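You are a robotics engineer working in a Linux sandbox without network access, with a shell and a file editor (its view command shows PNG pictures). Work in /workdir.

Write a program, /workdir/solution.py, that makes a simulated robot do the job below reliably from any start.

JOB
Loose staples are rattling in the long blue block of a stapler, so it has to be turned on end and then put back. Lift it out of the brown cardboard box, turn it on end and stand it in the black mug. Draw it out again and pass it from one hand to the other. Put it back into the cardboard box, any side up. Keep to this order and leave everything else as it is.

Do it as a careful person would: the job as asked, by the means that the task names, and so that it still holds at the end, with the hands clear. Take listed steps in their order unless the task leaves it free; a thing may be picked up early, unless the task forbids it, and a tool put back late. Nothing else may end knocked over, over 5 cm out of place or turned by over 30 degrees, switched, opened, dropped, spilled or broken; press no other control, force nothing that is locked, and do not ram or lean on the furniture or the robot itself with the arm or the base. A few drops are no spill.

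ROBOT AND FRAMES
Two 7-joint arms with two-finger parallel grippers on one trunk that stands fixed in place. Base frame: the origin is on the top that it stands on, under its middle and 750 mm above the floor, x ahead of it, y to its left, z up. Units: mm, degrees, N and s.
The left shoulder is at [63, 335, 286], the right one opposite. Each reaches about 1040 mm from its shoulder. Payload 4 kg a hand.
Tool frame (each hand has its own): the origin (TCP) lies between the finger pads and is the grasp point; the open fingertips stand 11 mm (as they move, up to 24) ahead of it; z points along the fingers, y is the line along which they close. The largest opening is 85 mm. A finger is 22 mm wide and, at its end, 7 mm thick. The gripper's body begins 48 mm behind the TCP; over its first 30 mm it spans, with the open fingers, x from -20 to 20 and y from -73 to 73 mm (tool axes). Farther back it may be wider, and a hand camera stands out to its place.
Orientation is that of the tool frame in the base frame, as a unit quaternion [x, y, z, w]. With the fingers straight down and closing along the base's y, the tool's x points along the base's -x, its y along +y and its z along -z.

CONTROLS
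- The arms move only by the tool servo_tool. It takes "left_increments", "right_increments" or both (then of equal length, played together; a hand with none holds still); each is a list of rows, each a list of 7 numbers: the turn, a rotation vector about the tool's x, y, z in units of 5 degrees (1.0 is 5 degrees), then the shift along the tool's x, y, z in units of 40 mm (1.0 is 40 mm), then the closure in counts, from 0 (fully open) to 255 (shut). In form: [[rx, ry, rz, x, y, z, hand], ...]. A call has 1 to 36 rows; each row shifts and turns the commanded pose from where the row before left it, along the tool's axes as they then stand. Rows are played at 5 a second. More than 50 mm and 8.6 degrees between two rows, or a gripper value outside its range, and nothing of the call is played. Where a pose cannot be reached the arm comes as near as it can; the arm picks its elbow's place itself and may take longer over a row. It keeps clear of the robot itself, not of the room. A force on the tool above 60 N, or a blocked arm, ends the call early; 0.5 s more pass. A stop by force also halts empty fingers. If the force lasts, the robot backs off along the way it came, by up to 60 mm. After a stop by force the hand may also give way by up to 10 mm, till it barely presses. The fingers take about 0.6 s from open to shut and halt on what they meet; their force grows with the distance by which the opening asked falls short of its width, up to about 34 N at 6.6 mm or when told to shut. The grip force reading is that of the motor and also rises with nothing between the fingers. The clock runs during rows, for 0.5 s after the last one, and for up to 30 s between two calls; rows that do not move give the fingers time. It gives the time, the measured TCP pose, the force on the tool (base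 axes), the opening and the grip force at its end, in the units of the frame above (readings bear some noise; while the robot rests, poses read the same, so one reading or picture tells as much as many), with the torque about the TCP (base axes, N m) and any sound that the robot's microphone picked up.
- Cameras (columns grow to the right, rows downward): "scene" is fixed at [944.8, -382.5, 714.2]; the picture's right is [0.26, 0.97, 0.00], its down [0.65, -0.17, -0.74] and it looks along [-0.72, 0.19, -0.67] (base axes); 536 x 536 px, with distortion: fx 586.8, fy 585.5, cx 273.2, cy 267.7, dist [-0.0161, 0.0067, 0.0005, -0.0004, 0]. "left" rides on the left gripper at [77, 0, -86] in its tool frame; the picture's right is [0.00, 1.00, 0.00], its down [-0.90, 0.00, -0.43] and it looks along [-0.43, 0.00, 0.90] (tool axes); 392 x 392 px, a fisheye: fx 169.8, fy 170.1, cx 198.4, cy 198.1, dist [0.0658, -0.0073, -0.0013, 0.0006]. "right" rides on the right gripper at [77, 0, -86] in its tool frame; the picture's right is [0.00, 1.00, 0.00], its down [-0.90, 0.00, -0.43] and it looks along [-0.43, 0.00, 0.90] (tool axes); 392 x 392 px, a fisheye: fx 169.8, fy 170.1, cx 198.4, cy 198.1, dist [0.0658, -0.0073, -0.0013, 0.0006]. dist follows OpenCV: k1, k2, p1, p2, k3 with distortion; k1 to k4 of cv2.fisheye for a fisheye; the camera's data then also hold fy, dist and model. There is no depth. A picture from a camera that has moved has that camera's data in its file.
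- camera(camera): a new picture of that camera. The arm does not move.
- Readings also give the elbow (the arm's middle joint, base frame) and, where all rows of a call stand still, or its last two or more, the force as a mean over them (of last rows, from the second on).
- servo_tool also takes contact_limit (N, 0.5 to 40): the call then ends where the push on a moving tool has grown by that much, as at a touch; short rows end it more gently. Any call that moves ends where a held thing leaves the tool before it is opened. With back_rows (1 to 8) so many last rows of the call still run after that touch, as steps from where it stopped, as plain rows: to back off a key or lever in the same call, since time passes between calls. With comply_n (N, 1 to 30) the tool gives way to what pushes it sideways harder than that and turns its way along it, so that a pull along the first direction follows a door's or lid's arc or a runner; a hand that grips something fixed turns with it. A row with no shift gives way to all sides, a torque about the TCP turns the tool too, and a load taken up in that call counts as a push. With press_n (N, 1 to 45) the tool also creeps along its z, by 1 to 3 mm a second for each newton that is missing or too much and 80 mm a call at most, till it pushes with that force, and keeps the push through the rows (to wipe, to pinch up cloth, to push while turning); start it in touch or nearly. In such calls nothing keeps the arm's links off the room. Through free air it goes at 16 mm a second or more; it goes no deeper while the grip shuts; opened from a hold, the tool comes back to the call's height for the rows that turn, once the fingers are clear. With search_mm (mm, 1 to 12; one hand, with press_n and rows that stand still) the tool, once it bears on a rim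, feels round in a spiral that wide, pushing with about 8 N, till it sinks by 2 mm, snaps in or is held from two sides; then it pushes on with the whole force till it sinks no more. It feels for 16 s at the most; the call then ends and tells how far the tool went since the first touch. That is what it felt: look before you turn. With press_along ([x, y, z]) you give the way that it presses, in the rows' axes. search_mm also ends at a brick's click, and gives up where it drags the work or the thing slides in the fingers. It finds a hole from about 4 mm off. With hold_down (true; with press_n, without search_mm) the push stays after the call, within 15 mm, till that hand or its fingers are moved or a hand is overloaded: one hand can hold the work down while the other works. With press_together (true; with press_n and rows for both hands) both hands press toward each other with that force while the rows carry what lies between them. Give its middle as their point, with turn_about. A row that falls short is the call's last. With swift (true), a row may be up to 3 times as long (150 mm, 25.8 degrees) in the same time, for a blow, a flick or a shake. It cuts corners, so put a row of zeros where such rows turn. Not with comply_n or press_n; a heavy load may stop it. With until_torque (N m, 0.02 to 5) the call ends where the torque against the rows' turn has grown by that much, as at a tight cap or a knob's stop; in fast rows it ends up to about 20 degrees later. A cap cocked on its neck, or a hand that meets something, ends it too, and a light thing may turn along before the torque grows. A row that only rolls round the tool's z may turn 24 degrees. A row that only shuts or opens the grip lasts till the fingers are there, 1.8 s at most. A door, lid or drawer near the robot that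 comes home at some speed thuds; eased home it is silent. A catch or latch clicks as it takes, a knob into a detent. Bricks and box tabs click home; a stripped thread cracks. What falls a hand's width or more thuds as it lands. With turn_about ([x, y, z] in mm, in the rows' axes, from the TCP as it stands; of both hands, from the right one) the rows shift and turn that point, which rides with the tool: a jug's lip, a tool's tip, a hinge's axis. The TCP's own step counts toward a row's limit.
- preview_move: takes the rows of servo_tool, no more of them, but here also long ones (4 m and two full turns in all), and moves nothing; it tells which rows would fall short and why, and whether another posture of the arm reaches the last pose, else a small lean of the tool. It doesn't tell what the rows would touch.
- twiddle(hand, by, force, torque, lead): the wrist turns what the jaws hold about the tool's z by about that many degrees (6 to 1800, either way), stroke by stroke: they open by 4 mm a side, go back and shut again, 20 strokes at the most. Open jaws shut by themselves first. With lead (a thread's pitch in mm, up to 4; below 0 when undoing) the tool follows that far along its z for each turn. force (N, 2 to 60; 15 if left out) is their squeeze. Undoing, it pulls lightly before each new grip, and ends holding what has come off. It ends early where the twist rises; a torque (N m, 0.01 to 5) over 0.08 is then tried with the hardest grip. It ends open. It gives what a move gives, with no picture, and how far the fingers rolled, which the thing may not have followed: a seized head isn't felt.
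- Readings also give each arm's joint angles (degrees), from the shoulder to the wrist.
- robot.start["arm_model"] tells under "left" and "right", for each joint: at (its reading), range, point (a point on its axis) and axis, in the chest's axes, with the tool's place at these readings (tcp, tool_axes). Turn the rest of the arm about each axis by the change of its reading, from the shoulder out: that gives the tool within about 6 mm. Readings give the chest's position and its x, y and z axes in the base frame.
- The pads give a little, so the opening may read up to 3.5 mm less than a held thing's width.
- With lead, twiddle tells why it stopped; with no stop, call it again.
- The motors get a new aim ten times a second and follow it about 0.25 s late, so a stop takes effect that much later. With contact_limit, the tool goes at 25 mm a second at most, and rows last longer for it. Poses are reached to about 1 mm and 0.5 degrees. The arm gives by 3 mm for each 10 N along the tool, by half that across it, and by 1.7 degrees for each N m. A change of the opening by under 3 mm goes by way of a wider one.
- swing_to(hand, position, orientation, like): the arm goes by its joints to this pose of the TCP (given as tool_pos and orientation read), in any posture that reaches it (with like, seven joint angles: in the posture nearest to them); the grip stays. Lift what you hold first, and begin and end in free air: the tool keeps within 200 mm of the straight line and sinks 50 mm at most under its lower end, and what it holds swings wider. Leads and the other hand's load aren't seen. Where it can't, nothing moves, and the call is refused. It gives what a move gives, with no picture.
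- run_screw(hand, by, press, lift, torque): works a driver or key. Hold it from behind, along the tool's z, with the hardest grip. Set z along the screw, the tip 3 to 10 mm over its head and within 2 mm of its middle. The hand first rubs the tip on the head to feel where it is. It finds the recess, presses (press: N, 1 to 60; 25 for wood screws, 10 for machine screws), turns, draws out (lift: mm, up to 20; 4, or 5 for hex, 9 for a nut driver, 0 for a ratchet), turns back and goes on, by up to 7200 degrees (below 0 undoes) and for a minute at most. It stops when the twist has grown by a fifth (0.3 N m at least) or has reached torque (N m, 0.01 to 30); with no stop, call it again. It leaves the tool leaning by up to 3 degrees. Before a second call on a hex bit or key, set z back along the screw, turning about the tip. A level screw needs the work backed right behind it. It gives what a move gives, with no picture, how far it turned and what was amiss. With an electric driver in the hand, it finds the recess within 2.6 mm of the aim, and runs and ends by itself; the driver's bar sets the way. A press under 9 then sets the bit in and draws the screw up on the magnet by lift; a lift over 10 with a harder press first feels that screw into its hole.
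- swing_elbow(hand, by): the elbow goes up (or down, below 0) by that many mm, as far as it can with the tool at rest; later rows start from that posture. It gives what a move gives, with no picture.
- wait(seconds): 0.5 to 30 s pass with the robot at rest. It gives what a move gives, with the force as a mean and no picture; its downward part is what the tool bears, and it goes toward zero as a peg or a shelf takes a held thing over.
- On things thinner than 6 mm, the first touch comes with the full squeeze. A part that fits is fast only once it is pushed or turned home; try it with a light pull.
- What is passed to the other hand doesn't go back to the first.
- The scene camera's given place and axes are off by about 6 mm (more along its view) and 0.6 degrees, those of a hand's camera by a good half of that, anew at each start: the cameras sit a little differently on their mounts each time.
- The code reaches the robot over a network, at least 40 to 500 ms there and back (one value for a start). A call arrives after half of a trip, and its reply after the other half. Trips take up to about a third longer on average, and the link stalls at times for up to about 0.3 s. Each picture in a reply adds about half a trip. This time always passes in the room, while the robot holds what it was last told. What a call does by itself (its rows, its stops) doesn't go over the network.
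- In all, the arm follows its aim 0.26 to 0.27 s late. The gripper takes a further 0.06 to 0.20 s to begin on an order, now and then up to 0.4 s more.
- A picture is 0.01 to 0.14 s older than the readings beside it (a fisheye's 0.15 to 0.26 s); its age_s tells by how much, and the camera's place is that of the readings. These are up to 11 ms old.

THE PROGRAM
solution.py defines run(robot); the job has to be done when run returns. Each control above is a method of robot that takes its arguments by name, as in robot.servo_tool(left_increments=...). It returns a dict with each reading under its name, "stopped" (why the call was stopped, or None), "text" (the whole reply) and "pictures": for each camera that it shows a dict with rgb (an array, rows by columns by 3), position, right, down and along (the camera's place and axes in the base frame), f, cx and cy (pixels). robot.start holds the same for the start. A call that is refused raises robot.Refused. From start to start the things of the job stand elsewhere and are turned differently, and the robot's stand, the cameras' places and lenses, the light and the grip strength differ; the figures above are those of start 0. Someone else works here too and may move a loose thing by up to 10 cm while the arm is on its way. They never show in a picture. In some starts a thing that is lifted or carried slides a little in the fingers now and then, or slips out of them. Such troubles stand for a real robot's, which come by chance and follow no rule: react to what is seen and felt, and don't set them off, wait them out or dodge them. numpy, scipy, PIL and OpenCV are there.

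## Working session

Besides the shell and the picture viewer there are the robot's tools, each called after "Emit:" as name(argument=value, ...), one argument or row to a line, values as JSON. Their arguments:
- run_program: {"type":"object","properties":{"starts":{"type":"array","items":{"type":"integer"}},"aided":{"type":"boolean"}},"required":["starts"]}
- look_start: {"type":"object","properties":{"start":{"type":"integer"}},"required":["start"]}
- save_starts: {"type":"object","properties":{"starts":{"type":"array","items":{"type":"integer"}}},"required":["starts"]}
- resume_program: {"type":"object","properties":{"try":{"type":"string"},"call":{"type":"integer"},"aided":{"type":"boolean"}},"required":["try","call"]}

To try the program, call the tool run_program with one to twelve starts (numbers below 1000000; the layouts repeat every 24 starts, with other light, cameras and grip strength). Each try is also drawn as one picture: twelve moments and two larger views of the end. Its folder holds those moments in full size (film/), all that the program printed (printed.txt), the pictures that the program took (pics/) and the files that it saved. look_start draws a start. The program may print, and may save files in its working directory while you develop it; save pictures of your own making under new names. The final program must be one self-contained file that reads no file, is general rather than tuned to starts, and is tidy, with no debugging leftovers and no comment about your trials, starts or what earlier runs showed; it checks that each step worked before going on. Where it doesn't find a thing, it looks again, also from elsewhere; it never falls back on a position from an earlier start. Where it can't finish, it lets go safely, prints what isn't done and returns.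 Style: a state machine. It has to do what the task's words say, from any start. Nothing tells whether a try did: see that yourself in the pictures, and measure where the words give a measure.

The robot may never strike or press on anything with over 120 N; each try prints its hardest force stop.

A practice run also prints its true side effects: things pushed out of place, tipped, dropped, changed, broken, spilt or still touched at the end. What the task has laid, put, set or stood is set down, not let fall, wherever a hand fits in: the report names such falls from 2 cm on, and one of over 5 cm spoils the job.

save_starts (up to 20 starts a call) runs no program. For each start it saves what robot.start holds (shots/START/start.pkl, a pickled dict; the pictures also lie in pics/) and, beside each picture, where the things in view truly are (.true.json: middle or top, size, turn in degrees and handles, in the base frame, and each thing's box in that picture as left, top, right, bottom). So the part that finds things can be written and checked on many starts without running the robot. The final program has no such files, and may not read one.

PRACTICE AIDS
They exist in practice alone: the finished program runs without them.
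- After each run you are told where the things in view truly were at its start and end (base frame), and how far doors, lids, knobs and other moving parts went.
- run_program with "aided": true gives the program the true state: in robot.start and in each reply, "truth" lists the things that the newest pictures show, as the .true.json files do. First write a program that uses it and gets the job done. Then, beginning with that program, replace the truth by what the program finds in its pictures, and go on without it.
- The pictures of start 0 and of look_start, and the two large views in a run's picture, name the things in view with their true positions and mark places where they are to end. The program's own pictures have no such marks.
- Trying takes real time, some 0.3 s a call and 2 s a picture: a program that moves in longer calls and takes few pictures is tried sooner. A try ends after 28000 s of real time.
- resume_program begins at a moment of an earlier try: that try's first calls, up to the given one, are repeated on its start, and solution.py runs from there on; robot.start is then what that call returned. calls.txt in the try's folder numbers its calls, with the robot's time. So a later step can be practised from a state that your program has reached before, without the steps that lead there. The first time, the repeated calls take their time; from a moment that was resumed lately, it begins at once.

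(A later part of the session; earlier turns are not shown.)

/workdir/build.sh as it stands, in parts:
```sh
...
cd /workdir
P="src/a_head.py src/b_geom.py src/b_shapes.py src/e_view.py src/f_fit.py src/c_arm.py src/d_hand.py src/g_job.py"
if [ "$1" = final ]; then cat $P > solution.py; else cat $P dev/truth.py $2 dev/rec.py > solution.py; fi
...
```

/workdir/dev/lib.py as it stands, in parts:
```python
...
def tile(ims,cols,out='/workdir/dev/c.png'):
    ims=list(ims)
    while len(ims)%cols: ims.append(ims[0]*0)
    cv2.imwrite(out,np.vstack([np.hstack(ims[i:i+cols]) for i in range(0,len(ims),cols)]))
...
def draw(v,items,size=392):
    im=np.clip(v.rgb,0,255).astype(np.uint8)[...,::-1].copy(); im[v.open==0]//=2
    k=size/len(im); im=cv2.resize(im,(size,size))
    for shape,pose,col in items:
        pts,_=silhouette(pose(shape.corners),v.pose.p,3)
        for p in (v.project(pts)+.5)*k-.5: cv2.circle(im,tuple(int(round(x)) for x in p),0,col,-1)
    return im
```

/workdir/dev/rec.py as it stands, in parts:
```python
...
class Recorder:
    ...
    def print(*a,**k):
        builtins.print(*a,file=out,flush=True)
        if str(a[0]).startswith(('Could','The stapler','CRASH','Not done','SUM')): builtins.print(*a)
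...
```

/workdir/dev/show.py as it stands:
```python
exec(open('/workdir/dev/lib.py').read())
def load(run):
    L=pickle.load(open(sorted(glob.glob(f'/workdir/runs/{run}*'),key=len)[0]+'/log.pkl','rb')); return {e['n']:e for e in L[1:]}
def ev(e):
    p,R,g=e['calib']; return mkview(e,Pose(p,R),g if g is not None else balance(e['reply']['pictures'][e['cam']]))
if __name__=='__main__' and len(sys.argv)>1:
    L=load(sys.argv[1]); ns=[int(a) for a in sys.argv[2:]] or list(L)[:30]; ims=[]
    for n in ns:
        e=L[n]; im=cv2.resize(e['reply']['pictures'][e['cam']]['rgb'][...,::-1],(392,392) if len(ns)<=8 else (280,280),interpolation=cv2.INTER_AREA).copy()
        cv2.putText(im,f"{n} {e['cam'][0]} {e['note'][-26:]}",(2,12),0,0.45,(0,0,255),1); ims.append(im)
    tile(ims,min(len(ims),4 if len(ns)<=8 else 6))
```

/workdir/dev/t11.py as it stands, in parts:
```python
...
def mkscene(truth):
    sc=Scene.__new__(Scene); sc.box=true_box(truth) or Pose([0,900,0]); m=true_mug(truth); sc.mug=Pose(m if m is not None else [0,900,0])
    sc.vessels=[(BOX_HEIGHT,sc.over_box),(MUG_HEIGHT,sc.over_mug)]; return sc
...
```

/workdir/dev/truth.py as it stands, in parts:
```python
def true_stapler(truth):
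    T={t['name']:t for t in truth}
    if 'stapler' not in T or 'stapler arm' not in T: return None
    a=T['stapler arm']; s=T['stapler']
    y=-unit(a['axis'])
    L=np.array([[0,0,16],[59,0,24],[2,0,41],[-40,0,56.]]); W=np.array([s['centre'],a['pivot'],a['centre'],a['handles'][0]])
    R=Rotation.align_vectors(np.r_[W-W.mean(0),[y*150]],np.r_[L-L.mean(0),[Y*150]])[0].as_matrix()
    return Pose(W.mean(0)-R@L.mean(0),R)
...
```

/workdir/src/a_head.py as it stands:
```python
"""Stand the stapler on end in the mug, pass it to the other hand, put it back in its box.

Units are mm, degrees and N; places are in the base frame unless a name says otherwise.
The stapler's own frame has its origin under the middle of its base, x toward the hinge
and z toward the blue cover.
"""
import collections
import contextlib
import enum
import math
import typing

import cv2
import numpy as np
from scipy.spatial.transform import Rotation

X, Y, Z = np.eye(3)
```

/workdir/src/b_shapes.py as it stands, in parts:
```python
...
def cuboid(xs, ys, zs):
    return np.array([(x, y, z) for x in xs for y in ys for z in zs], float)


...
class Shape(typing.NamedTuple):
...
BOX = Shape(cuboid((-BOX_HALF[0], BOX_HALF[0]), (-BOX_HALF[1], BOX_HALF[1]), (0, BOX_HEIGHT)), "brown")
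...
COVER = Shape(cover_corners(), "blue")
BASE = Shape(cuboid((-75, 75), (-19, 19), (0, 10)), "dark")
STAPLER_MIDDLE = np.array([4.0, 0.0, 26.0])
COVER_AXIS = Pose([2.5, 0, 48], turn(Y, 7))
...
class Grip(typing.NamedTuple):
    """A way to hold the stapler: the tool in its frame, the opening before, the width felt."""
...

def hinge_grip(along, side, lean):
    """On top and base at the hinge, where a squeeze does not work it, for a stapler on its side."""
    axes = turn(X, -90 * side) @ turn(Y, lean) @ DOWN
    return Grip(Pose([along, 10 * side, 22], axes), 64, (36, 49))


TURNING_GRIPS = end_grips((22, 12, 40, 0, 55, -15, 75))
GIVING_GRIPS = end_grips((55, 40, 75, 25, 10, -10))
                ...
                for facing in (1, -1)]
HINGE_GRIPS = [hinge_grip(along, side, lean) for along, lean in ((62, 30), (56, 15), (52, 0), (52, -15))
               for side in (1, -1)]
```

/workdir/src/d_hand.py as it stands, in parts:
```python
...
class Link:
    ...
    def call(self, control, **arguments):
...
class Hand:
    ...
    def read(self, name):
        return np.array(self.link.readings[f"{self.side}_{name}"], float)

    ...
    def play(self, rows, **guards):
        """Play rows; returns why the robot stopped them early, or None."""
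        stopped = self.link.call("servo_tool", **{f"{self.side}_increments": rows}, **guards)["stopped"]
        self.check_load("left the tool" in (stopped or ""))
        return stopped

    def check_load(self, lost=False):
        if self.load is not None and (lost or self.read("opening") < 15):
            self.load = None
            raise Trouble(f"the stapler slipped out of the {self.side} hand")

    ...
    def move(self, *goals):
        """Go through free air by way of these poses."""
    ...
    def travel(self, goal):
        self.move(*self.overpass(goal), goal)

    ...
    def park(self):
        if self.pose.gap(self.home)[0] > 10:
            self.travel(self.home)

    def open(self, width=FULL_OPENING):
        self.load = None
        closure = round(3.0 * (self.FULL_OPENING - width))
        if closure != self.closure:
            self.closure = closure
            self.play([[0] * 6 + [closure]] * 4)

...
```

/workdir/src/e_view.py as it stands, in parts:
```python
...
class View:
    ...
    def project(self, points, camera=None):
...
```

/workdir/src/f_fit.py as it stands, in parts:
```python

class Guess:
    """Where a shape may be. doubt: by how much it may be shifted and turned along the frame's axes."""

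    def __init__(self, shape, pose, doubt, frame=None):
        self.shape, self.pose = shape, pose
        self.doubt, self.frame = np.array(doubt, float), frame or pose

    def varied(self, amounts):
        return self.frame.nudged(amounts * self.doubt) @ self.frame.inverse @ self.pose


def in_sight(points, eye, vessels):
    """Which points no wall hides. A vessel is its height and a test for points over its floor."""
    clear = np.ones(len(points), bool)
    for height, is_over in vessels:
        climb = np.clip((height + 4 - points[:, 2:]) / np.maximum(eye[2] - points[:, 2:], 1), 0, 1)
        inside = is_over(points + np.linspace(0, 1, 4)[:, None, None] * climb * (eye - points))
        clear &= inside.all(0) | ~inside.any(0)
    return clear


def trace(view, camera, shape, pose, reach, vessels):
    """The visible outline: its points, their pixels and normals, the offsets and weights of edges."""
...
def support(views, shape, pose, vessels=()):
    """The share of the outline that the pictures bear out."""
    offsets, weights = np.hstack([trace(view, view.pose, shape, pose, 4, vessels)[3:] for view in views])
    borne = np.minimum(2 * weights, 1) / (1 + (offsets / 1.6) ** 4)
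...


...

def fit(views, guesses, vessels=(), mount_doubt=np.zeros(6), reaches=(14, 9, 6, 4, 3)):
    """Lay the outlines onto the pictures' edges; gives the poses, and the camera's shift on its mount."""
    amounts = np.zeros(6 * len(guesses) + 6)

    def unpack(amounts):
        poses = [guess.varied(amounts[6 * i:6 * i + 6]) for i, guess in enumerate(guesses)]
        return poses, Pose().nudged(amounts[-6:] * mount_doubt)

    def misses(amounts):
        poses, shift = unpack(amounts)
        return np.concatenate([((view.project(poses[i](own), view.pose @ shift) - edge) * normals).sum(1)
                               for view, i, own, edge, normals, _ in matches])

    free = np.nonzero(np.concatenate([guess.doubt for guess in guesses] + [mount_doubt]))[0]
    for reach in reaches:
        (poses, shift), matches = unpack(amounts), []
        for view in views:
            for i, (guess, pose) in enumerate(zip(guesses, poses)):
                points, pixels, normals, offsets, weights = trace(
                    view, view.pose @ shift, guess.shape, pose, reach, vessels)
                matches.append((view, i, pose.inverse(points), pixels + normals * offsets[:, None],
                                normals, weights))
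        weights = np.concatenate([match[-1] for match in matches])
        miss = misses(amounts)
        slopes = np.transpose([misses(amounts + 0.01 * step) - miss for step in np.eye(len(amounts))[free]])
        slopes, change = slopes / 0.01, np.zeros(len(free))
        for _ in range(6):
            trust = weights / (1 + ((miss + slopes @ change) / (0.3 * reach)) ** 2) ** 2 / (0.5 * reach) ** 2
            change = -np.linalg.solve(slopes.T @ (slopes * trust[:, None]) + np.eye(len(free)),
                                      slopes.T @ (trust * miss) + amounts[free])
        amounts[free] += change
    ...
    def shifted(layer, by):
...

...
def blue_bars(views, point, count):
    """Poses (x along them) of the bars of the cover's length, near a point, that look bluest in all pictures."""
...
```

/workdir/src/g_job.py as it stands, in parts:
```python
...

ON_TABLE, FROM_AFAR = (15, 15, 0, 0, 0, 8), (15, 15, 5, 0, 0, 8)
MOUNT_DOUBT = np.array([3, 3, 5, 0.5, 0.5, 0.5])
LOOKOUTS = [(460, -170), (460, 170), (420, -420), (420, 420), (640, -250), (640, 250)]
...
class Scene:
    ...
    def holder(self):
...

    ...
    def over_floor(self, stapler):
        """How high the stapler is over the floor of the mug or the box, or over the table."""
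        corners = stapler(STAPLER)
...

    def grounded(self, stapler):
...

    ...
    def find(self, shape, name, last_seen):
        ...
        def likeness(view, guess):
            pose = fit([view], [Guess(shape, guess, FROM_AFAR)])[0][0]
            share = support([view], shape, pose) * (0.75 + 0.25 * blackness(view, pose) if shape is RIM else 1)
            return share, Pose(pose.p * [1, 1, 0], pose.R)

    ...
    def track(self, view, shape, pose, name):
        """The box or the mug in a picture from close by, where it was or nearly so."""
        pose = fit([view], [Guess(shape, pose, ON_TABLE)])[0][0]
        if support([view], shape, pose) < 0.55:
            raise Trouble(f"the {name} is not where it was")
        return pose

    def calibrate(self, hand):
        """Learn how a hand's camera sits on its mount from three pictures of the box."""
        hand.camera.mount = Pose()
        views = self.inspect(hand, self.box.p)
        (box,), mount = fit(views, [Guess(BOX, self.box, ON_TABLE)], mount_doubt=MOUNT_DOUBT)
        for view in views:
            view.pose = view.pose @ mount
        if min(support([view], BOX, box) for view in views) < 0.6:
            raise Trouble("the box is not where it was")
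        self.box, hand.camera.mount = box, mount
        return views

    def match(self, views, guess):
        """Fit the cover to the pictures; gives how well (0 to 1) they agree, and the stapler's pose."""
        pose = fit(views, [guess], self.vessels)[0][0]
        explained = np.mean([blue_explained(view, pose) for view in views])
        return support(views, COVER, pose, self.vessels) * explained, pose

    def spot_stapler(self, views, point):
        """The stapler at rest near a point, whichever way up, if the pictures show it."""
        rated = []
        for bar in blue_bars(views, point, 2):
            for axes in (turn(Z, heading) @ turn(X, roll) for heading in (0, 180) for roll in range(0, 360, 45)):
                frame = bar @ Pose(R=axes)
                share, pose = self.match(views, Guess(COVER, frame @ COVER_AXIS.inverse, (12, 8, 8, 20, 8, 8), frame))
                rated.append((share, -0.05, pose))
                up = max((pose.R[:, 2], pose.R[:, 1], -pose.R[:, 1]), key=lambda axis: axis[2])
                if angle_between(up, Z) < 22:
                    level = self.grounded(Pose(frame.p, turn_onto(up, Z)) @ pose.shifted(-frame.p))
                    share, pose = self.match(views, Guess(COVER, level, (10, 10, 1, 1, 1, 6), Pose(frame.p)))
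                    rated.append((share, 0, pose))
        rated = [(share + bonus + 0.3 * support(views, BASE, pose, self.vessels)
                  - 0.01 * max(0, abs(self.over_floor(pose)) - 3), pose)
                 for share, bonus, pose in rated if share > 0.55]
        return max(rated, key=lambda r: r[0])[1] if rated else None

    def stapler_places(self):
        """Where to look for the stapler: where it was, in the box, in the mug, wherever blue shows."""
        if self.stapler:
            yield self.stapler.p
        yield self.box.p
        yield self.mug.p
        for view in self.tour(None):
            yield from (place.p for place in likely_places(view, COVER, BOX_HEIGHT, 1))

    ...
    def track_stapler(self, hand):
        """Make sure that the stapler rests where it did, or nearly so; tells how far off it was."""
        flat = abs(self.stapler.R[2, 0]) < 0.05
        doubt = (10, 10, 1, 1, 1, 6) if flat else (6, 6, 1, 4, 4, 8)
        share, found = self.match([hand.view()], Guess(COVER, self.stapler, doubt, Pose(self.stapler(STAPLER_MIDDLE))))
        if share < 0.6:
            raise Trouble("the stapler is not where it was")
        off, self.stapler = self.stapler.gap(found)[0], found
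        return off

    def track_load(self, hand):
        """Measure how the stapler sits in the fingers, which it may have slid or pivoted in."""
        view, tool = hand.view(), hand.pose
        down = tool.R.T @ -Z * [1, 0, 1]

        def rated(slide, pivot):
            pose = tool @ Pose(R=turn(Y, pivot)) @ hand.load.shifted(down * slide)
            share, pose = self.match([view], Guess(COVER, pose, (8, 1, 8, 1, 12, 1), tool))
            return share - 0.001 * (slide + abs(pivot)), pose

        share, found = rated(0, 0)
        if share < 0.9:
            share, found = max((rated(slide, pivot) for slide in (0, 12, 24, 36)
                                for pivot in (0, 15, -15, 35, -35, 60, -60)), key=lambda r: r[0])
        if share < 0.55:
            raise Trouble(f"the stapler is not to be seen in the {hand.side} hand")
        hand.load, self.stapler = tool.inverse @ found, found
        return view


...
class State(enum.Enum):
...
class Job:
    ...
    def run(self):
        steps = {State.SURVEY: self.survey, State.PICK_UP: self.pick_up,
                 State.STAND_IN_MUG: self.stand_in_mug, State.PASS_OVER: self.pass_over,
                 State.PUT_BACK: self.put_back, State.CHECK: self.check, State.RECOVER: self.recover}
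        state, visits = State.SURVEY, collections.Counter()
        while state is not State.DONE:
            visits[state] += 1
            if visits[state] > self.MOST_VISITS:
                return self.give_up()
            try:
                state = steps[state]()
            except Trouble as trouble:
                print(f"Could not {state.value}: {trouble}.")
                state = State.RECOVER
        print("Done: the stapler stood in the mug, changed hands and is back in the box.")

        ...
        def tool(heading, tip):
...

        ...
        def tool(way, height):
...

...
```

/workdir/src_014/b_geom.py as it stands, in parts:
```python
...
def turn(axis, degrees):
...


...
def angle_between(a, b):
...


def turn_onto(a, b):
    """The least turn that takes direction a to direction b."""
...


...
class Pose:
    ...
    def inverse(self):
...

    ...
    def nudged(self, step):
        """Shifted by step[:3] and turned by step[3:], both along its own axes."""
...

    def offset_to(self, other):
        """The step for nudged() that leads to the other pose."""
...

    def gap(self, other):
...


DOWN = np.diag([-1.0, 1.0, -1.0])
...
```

```bash
cd /workdir && cat > dev/t12.py <<'E'
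import sys; B_=sys.argv[1:]; sys.argv=['x']
exec(open('/workdir/dev/t11.py').read())
def cases(runs):
    for run in runs:
        L=load(run); es=list(L.values()); last=None
        grp=[e for e in es if 'find_stapler' in e['note']]
        for i in range(0,len(grp)-2,3):
            g=grp[i:i+3]; T=sum([e['reply']['truth'] for e in g],[]); S=true_stapler(T)
            if S is None or (last is not None and S.gap(last)[0]<.5): continue
            last=S; yield run,g[0]['n'],[ev(e) for e in g],mkscene(T),S
if B_ and B_[0]=='show':
    ims=[]
    for run,n,vs,sc,S in cases(B_[1:]):
        if abs(S.R[2,1])<.6: continue
        F=sc.spot_stapler(vs,S.p)
        for v in vs:
            im=draw(v,[(COVER,S,(0,255,0)),(BASE,S,(0,255,0)),(COVER,F,(0,0,255)),(BASE,F,(0,0,255))],392*3)
            c=(v.project(S(STAPLER_MIDDLE))*3).astype(int); im=np.pad(im,((200,200),(200,200),(0,0)))
            ims.append(im[c[1]+30:c[1]+370,c[0]+30:c[0]+370])
    tile(ims,3)
elif B_:
    for run,n,vs,sc,S in cases(B_):
        t=time.time(); F=sc.spot_stapler(vs,S.p+[20,20,0])
        print(run,n,f'uz {S.R[2,0]:.2f} yz {S.R[2,1]:.2f}',S.offset_to(F).round() if F else None,f'{time.time()-t:.1f}s')
E
python3 dev/t12.py show 016_start5 016_start14
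```

```text
(no output)
```

View /workdir/dev/c.png

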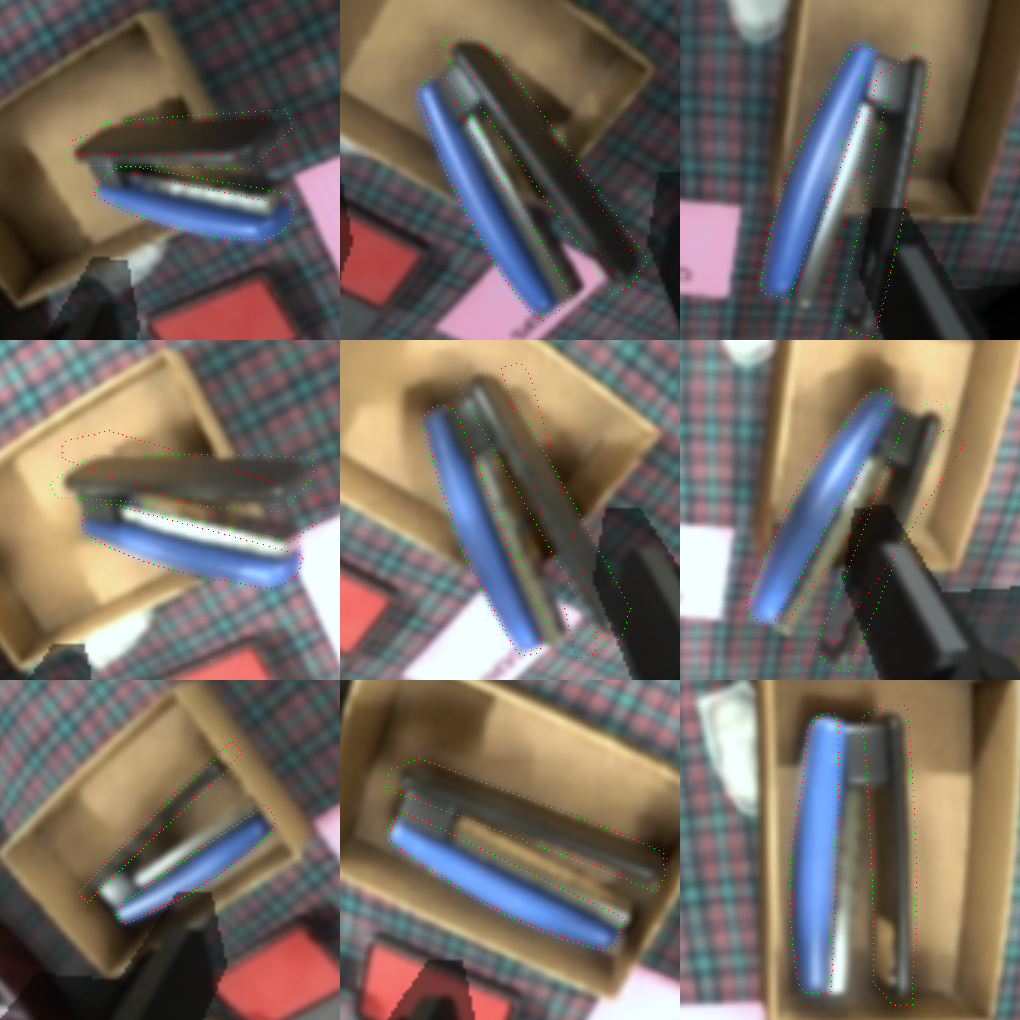

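```bash
cd /workdir && cat > dev/ed.py <<'E'
def sub(path, old, new, count=1):
    path='/workdir/'+path; t=open(path).read(); assert old in t, (path, old); open(path,'w').write(t.replace(old,new,count))
def cut(path, start, end, new):
    path='/workdir/'+path; t=open(path).read(); i=t.index(start); j=t.index(end,i) if end else len(t); open(path,'w').write(t[:i]+new+t[j:])
E
python3 - <<'E'
exec(open('/workdir/dev/ed.py').read())
cut('src/f_fit.py','class Guess','def in_sight','''class Guess(typing.NamedTuple):
    """Where a thing made of some shapes may be, and by how much it may be shifted and turned.

    The doubt counts along the axes of the frame, or else along the thing's own.
    """
    shapes: list
    pose: Pose
    doubt: tuple
    frame: Pose = None

    def varied(self, amounts):
        frame = self.frame or self.pose
        return frame.nudged(amounts * self.doubt) @ frame.inverse @ self.pose


''')
cut('src/f_fit.py','def fit(','        weights = np.concatenate([match','''def fit(views, guess, vessels=(), mount_doubt=np.zeros(6), reaches=(14, 9, 6, 4, 3)):
    """Lay the outlines onto the pictures' edges; gives the pose, and the camera's shift on its mount."""
    amounts = np.zeros(12)

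    def unpack(amounts):
        return guess.varied(amounts[:6]), Pose().nudged(amounts[6:] * mount_doubt)

    def misses(amounts):
        pose, shift = unpack(amounts)
        return np.concatenate([((view.project(pose(own), view.pose @ shift) - edge) * normals).sum(1)
                               for view, own, edge, normals, _ in matches])

    free = np.nonzero(np.r_[guess.doubt, mount_doubt])[0]
    for reach in reaches:
        (pose, shift), matches = unpack(amounts), []
        for view, shape in itertools.product(views, guess.shapes):
            points, pixels, normals, offsets, weights = trace(view, view.pose @ shift, shape, pose, reach, vessels)
            matches.append((view, pose.inverse(points), pixels + normals * offsets[:, None], normals, weights))
''')
sub('src/a_head.py','import math','import itertools\nimport math')
sub('src/b_shapes.py','BASE = Shape(cuboid((-75, 75), (-19, 19), (0, 10)), "dark")','BASE = Shape(np.vstack([cuboid((-75, 75), (-11, 11), (0, 8)), cuboid((-68, 68), (-19, 19), (0, 8))]), "dark")')
t=open('/workdir/src/g_job.py').read()
t=t.replace('fit([view], [Guess(shape, guess, FROM_AFAR)])[0][0]','fit([view], Guess([shape], guess, FROM_AFAR))[0]')
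t=t.replace('fit([view], [Guess(shape, pose, ON_TABLE)])[0][0]','fit([view], Guess([shape], pose, ON_TABLE))[0]')
t=t.replace('(box,), mount = fit(views, [Guess(BOX, self.box, ON_TABLE)],','box, mount = fit(views, Guess([BOX], self.box, ON_TABLE),')
t=t.replace('fit(views, [guess], self.vessels)[0][0]','fit(views, guess, self.vessels)[0]').replace('Guess(COVER,','Guess([COVER],')
open('/workdir/src/g_job.py','w').write(t)
cut('src/g_job.py','    def spot_stapler','    def stapler_places','''    def resting_poses(self, views, bar):
        """Fits of the stapler to a blue bar, any way round and up; where nearly flat, also quite flat."""
        for heading, roll in itertools.product((0, 180), range(0, 360, 45)):
            frame = bar @ Pose(R=turn(Z, heading) @ turn(X, roll))
            share, pose = self.match(views, Guess([COVER], frame @ COVER_AXIS.inverse, (12, 8, 8, 3, 8, 8), frame))
            if share > 0.35:
                frame = pose @ COVER_AXIS
                share, pose = self.match(views, Guess([COVER, BASE], pose, (3, 3, 3, 20, 2, 2), frame))
                yield share - 0.05, pose
                up = max((pose.R[:, 2], pose.R[:, 1], -pose.R[:, 1]), key=lambda axis: axis[2])
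                if angle_between(up, Z) < 22:
                    flat = self.grounded(Pose(frame.p, turn_onto(up, Z)) @ pose.shifted(-frame.p))
                    yield self.match(views, Guess([COVER], flat, LYING_FLAT, Pose(frame.p)))

    def spot_stapler(self, views, point):
        """The stapler at rest near a point, whichever way up, if the pictures show it."""
        def rating(share, pose):
            afloat = max(0, abs(self.over_floor(pose)) - 3)
            return share + 0.4 * support(views, BASE, pose, self.vessels) - 0.01 * afloat

        for bar in blue_bars(views, point, 3):
            fits = [(share, pose) for share, pose in self.resting_poses(views, bar) if share > 0.55]
            if fits:
                return max(fits, key=lambda found: rating(*found))[1]
        return None

''')
sub('src/g_job.py','ON_TABLE, FROM_AFAR = (15, 15, 0, 0, 0, 8), (15, 15, 5, 0, 0, 8)','ON_TABLE, FROM_AFAR = (15, 15, 0, 0, 0, 8), (15, 15, 5, 0, 0, 8)\nLYING_FLAT, PROPPED_UP = (10, 10, 1, 1, 1, 6), (6, 6, 1, 4, 4, 8)')
sub('src/g_job.py','''        flat = abs(self.stapler.R[2, 0]) < 0.05
        doubt = (10, 10, 1, 1, 1, 6) if flat else (6, 6, 1, 4, 4, 8)
''','''        doubt = LYING_FLAT if abs(self.stapler.R[2, 0]) < 0.05 else PROPPED_UP
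''')
sub('dev/t11.py','Guess(COVER,','Guess([COVER],')
E
python3 dev/t12.py 016_start5 016_start14 016_start3 014_start12 014_start8
```

```text
016_start5 42 uz -0.33 yz 0.06 [-1. -1.  1. -1.  0. -0.] 2.3s
016_start5 65 uz -0.47 yz -0.01 [-1. -1.  1. -0.  1.  0.] 2.2s
016_start5 89 uz 0.00 yz -0.00 [-0. -0.  1.  0.  0.  0.] 2.3s
016_start5 113 uz -0.33 yz 0.05 [-0.  4.  1.  3. -1. -1.] 2.8s
016_start5 140 uz -0.56 yz -0.82 [-1.  7.  1. 14.  0. -1.] 3.4s
016_start14 44 uz -0.47 yz -0.86 [-0. 11.  3. 19. -1.  0.] 2.7s
016_start14 67 uz -0.00 yz -1.00 [-1.  0. -1.  1. -0. -0.] 3.0s
016_start3 44 uz -0.40 yz 0.01 [ 0. -0. -0. -1.  1.  0.] 2.7s
016_start3 69 uz 0.00 yz 0.00 [-0. -0. -1. -0. -0.  0.] 3.0s
016_start3 93 uz -0.33 yz 0.02 [ 0.  1. -1.  1.  1. -0.] 2.3s
016_start3 116 uz -0.34 yz -0.01 [-0.  1. -0.  0.  1. -1.] 2.6s
016_start3 139 uz -0.41 yz -0.08 [ 0.  0. -1.  1.  1.  0.] 2.3s
016_start3 162 uz -0.30 yz -0.47 [-0.  1. -2.  1.  0. -1.] 2.3s
016_start3 186 uz -0.33 yz -0.12 [-0.  1. -0.  1.  0. -1.] 2.2s
014_start12 42 uz -1.00 yz -0.05 [-4. -0. -2.  1.  1. -0.] 2.0s
014_start8 66 uz -0.00 yz 0.00 [-0. -1. -0. -0. -0.  1.] 2.4s
014_start8 97 uz 0.00 yz 0.00 [-0. -1. -1.  0.  0.  0.] 2.7s
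014_start8 128 uz 0.00 yz 0.00 [-1. -1. -1.  0.  0.  1.] 2.6s
014_start8 158 uz 0.00 yz 0.00 [-0. -1. -1.  0.  0.  1.] 2.5s
```

```bash
cd /workdir && python3 - <<'E'
import sys; sys.argv=['x']
exec(open('/workdir/dev/t12.py').read())
for run,n,vs,sc,S in cases(['016_start14','016_start5']):
    if abs(S.R[2,1])<.6 or abs(S.R[2,0])<.2: continue
    print('true',support(vs,COVER,S,sc.vessels),support(vs,BASE,S,sc.vessels),sc.over_floor(S))
    for r in (-20,-10,0,10,20,30):
        P=S@COVER_AXIS@Pose(R=turn(X,r))@COVER_AXIS.inverse
        sh,F=sc.match(vs,Guess([COVER],P,(5,5,5,.5,3,3),P@COVER_AXIS)); print(r,round(sh,2),round(support(vs,BASE,F,sc.vessels),2),S.offset_to(F).round())
    for sh,F in sc.resting_poses(vs,blue_bars(vs,S.p,1)[0]):
        if sh>.6: print(round(sh,2),round(support(vs,BASE,F,sc.vessels),2),round(sc.over_floor(F)),S.offset_to(F).round())
E
```

```text
true 0.7002518083602588 0.5248337071561969 0.28171246269816663
-20 0.67 0.4 [ -1. -13.   1. -20.   2.   2.]
-10 0.62 0.44 [ -0.  -5.  -0. -10.  -0.   2.]
0 0.69 0.52 [-1.  1. -0.  0.  1. -0.]
10 0.77 0.42 [-1.  6.  0. 10.  1. -1.]
20 0.72 0.35 [-0. 14.  5. 20.  0. -3.]
30 0.75 0.24 [ 0. 21. 10. 30.  0. -5.]
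0.69 0.16 0 [  -7.    8.    2.  -22.   22. -174.]
0.6 0.2 1 [  -6.  -13.    1.  -22.  -31. -175.]
0.62 0.14 1 [  3. -18.  90.   3. 178.  24.]
0.62 0.11 1 [  10.  -18.   89. -162.    1.   20.]
0.61 0.44 2 [ -2. -12.   1. -19.   1.   2.]
0.69 0.4 -5 [-0. 11.  3. 19. -1.  0.]
0.63 0.42 -2 [ -0.  21.   9.  36.   2. -12.]
true 0.5879447272670285 0.4532527644948118 0.3911003674208473
-20 0.66 0.33 [ -3. -17.   0. -20.   1.   3.]
-10 0.63 0.3 [ -2. -10.  -2. -10.   0.   2.]
0 0.68 0.38 [-2. -2. -2.  0.  1.  0.]
10 0.76 0.52 [-2.  4.  0. 10.  1. -1.]
20 0.75 0.44 [-1. 12.  4. 20.  1. -1.]
30 0.7 0.41 [ 0. 18.  9. 30. -0. -3.]
0.72 0.2 -4 [  -7.   10.    4.  -22.   29. -173.]
0.61 0.34 5 [ -3. -15.  -0. -18.   1.   2.]
0.71 0.57 -2 [-1.  7.  1. 14.  0. -1.]
```

```bash
cd /workdir && python3 - <<'E'
exec(open('/workdir/dev/ed.py').read())
cut('src/f_fit.py','class Guess','    pose: Pose','''class Guess(typing.NamedTuple):
    """Where a shape may be, and by how much it may be shifted and turned (along frame, else its own axes)."""
    shape: Shape
''')
sub('src/f_fit.py','''        for view, shape in itertools.product(views, guess.shapes):
            points, pixels, normals, offsets, weights = trace(view, view.pose @ shift, shape, pose, reach, vessels)
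''','''        for view in views:
            points, pixels, normals, offsets, weights = trace(
                view, view.pose @ shift, guess.shape, pose, reach, vessels)
''')
cut('src/g_job.py','            share, pose = self.match(views, Guess([COVER], frame @','    def spot_stapler','''            share, pose = self.match(views, Guess(COVER, frame @ COVER_AXIS.inverse, (12, 8, 8, 20, 8, 8), frame))
            yield share - 0.05, pose
            up = max((pose.R[:, 2], pose.R[:, 1], -pose.R[:, 1]), key=lambda axis: axis[2])
            if angle_between(up, Z) < 22:
                flat = self.grounded(Pose(bar.p, turn_onto(up, Z)) @ pose.shifted(-bar.p))
                yield self.match(views, Guess(COVER, flat, LYING_FLAT, Pose(bar.p)))

''')
t=open('/workdir/src/g_job.py').read()
for s in ('COVER','shape','BOX'): t=t.replace(f'Guess([{s}],',f'Guess({s},')
t=t.replace('if share > 0.55]','if share > 0.5]')
open('/workdir/src/g_job.py','w').write(t)
sub('dev/t11.py','Guess([COVER],','Guess(COVER,')
cut('src/b_shapes.py','def hinge_grip','TURNING_GRIPS','''def hinge_grip(along, lean, side, out, opening):
    """On top and base at the hinge, where a squeeze does not work it, for a stapler on its side."""
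    axes = turn(X, -90 * side) @ turn(Y, lean) @ DOWN
    return Grip(Pose([along, out * side, 22], axes), opening, (36, 49))


''')
cut('src/b_shapes.py','HINGE_GRIPS =',None,'''HINGE_GRIPS = [hinge_grip(along, lean, side, out, opening) for out, opening in ((8, 62), (14, 56), (22, 53))
               for along, lean in ((66, 30), (64, 15), (63, 0), (62, -20), (60, -40)) for side in (1, -1)]
''')
E
cat > dev/exp_inject.py <<'E'

# each start gets one scenario, by its scene camera's focal length
_job_run=run
def run(robot):
    key=round(float(robot.start['pictures']['scene']['f']),1)
    name=PLAN[key]; print('SUM scenario',name)
    job=Job(robot); sc=job.scene; link=sc.camera.link; done=[]
    def once(owner,method,action,when=lambda *a:True,before=False):
        orig=getattr(owner,method)
        def f(*a,**k):
            go=not done.count(action) and when(*a)
            if go and before: done.append(action); action(*a)
            r=orig(*a,**k)
            if go and not before: done.append(action); action(*a)
            return r
        setattr(owner,method,f)
    def drop(hand):
        link.call('servo_tool',**{hand.side+'_increments':[[0]*6+[60]]*4+[[0]*6+[255]]*5})
    def put(S):
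        def f(*a):
            h=sc.holder(); T=S()@h.load.inverse; h.travel(T.shifted(Z*60)); h.move(T); drop(h); h.check_load()
        return f
    st=lambda s:(lambda *a: job.to_do[0] is s)
    for what in name.split('+'):
        if what=='mugmoved': once(job,'survey',lambda:setattr(sc,'mug',sc.mug.shifted([55,-70,0] if sc.mug.p[0]<520 else [-70,-55,0])))
        if what=='mugmoved2': once(job,'survey',lambda:setattr(sc,'mug',sc.mug.shifted([-18,-20,0])))
        if what=='boxmoved': once(job,'survey',lambda:(setattr(sc,'box',sc.box.shifted([60,-10,0])),setattr(sc,'stapler',sc.stapler.shifted([60,-10,0]))))
        if what=='boxmovedlate': once(job,'pass_over',lambda:setattr(sc,'box',sc.box.shifted([-50,-40,0])))
        if what=='mugmovedfull': once(job,'stand_in_mug',lambda:(setattr(sc,'mug',sc.mug.shifted([40,-40,0])),setattr(sc,'stapler',sc.stapler.shifted([40,-40,0])),job.giver.move(job.giver.pose.shifted(Z*120)),job.giver.park()))
        if what=='droplift': once(job,'lift',lambda h,g:drop(h),st(State.STAND_IN_MUG))
        if what=='dropdraw': once(job,'lift',lambda h,g:drop(h),st(State.PASS_OVER))
        if what=='dropoffer': once(job.scene,'track_load',lambda h:drop(h),lambda h:job.to_do[0] is State.PASS_OVER and np.linalg.norm((h.pose.p-sc.box.p)[:2])<80)
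        if what=='droptaker': once(job,'pass_over',lambda:drop(job.taker))
        if what=='side': once(job,'lift',put(lambda:Pose(sc.box.p+Z*62,sc.box.R@turn(X,62*SIDE)@turn(Y,8))@Pose(-STAPLER_MIDDLE)),st(State.STAND_IN_MUG))
        if what=='table': once(job,'lift',put(lambda:Pose([sc.box.p[0]+150,-100,90],turn(Z,60)@turn(Y,50))@Pose(-STAPLER_MIDDLE)),st(State.STAND_IN_MUG))
        if what=='mirror': job.GRIPS={**job.GRIPS,State.STAND_IN_MUG:[g for g in TURNING_GRIPS if g.tool.p[0]>0]}
        if what=='regrip':
            _lift=job.lift; seen=[]
            def lift(h,g):
                if job.to_do[0] not in seen: seen.append(job.to_do[0]); g=Grip(g.tool.shifted(X*20),g.opening,g.widths)
                return _lift(h,g)
            job.lift=lift
    job.run()
SIDE=1
E
cat > dev/plan.py <<'E'
import sys,pickle
P={}
for a in sys.argv[1:]:
    s,n=a.split('='); P[round(float(pickle.load(open(f'/workdir/shots/{s}/start.pkl','rb'))['pictures']['scene']['f']),1)]=n
assert len(P)==len(sys.argv)-1
open('/workdir/dev/inj.py','w').write(open('/workdir/dev/exp_inject.py').read()+f'PLAN={P}\n')
E
python3 dev/plan.py 18=mugmoved+boxmovedlate 19=boxmoved+mugmovedfull 20=droplift+dropdraw 21=dropoffer+droptaker 22=side 23=mirror+regrip 24=table+mugmoved2 && ./build.sh dev dev/inj.py
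```

```text
1349 solution.py
```

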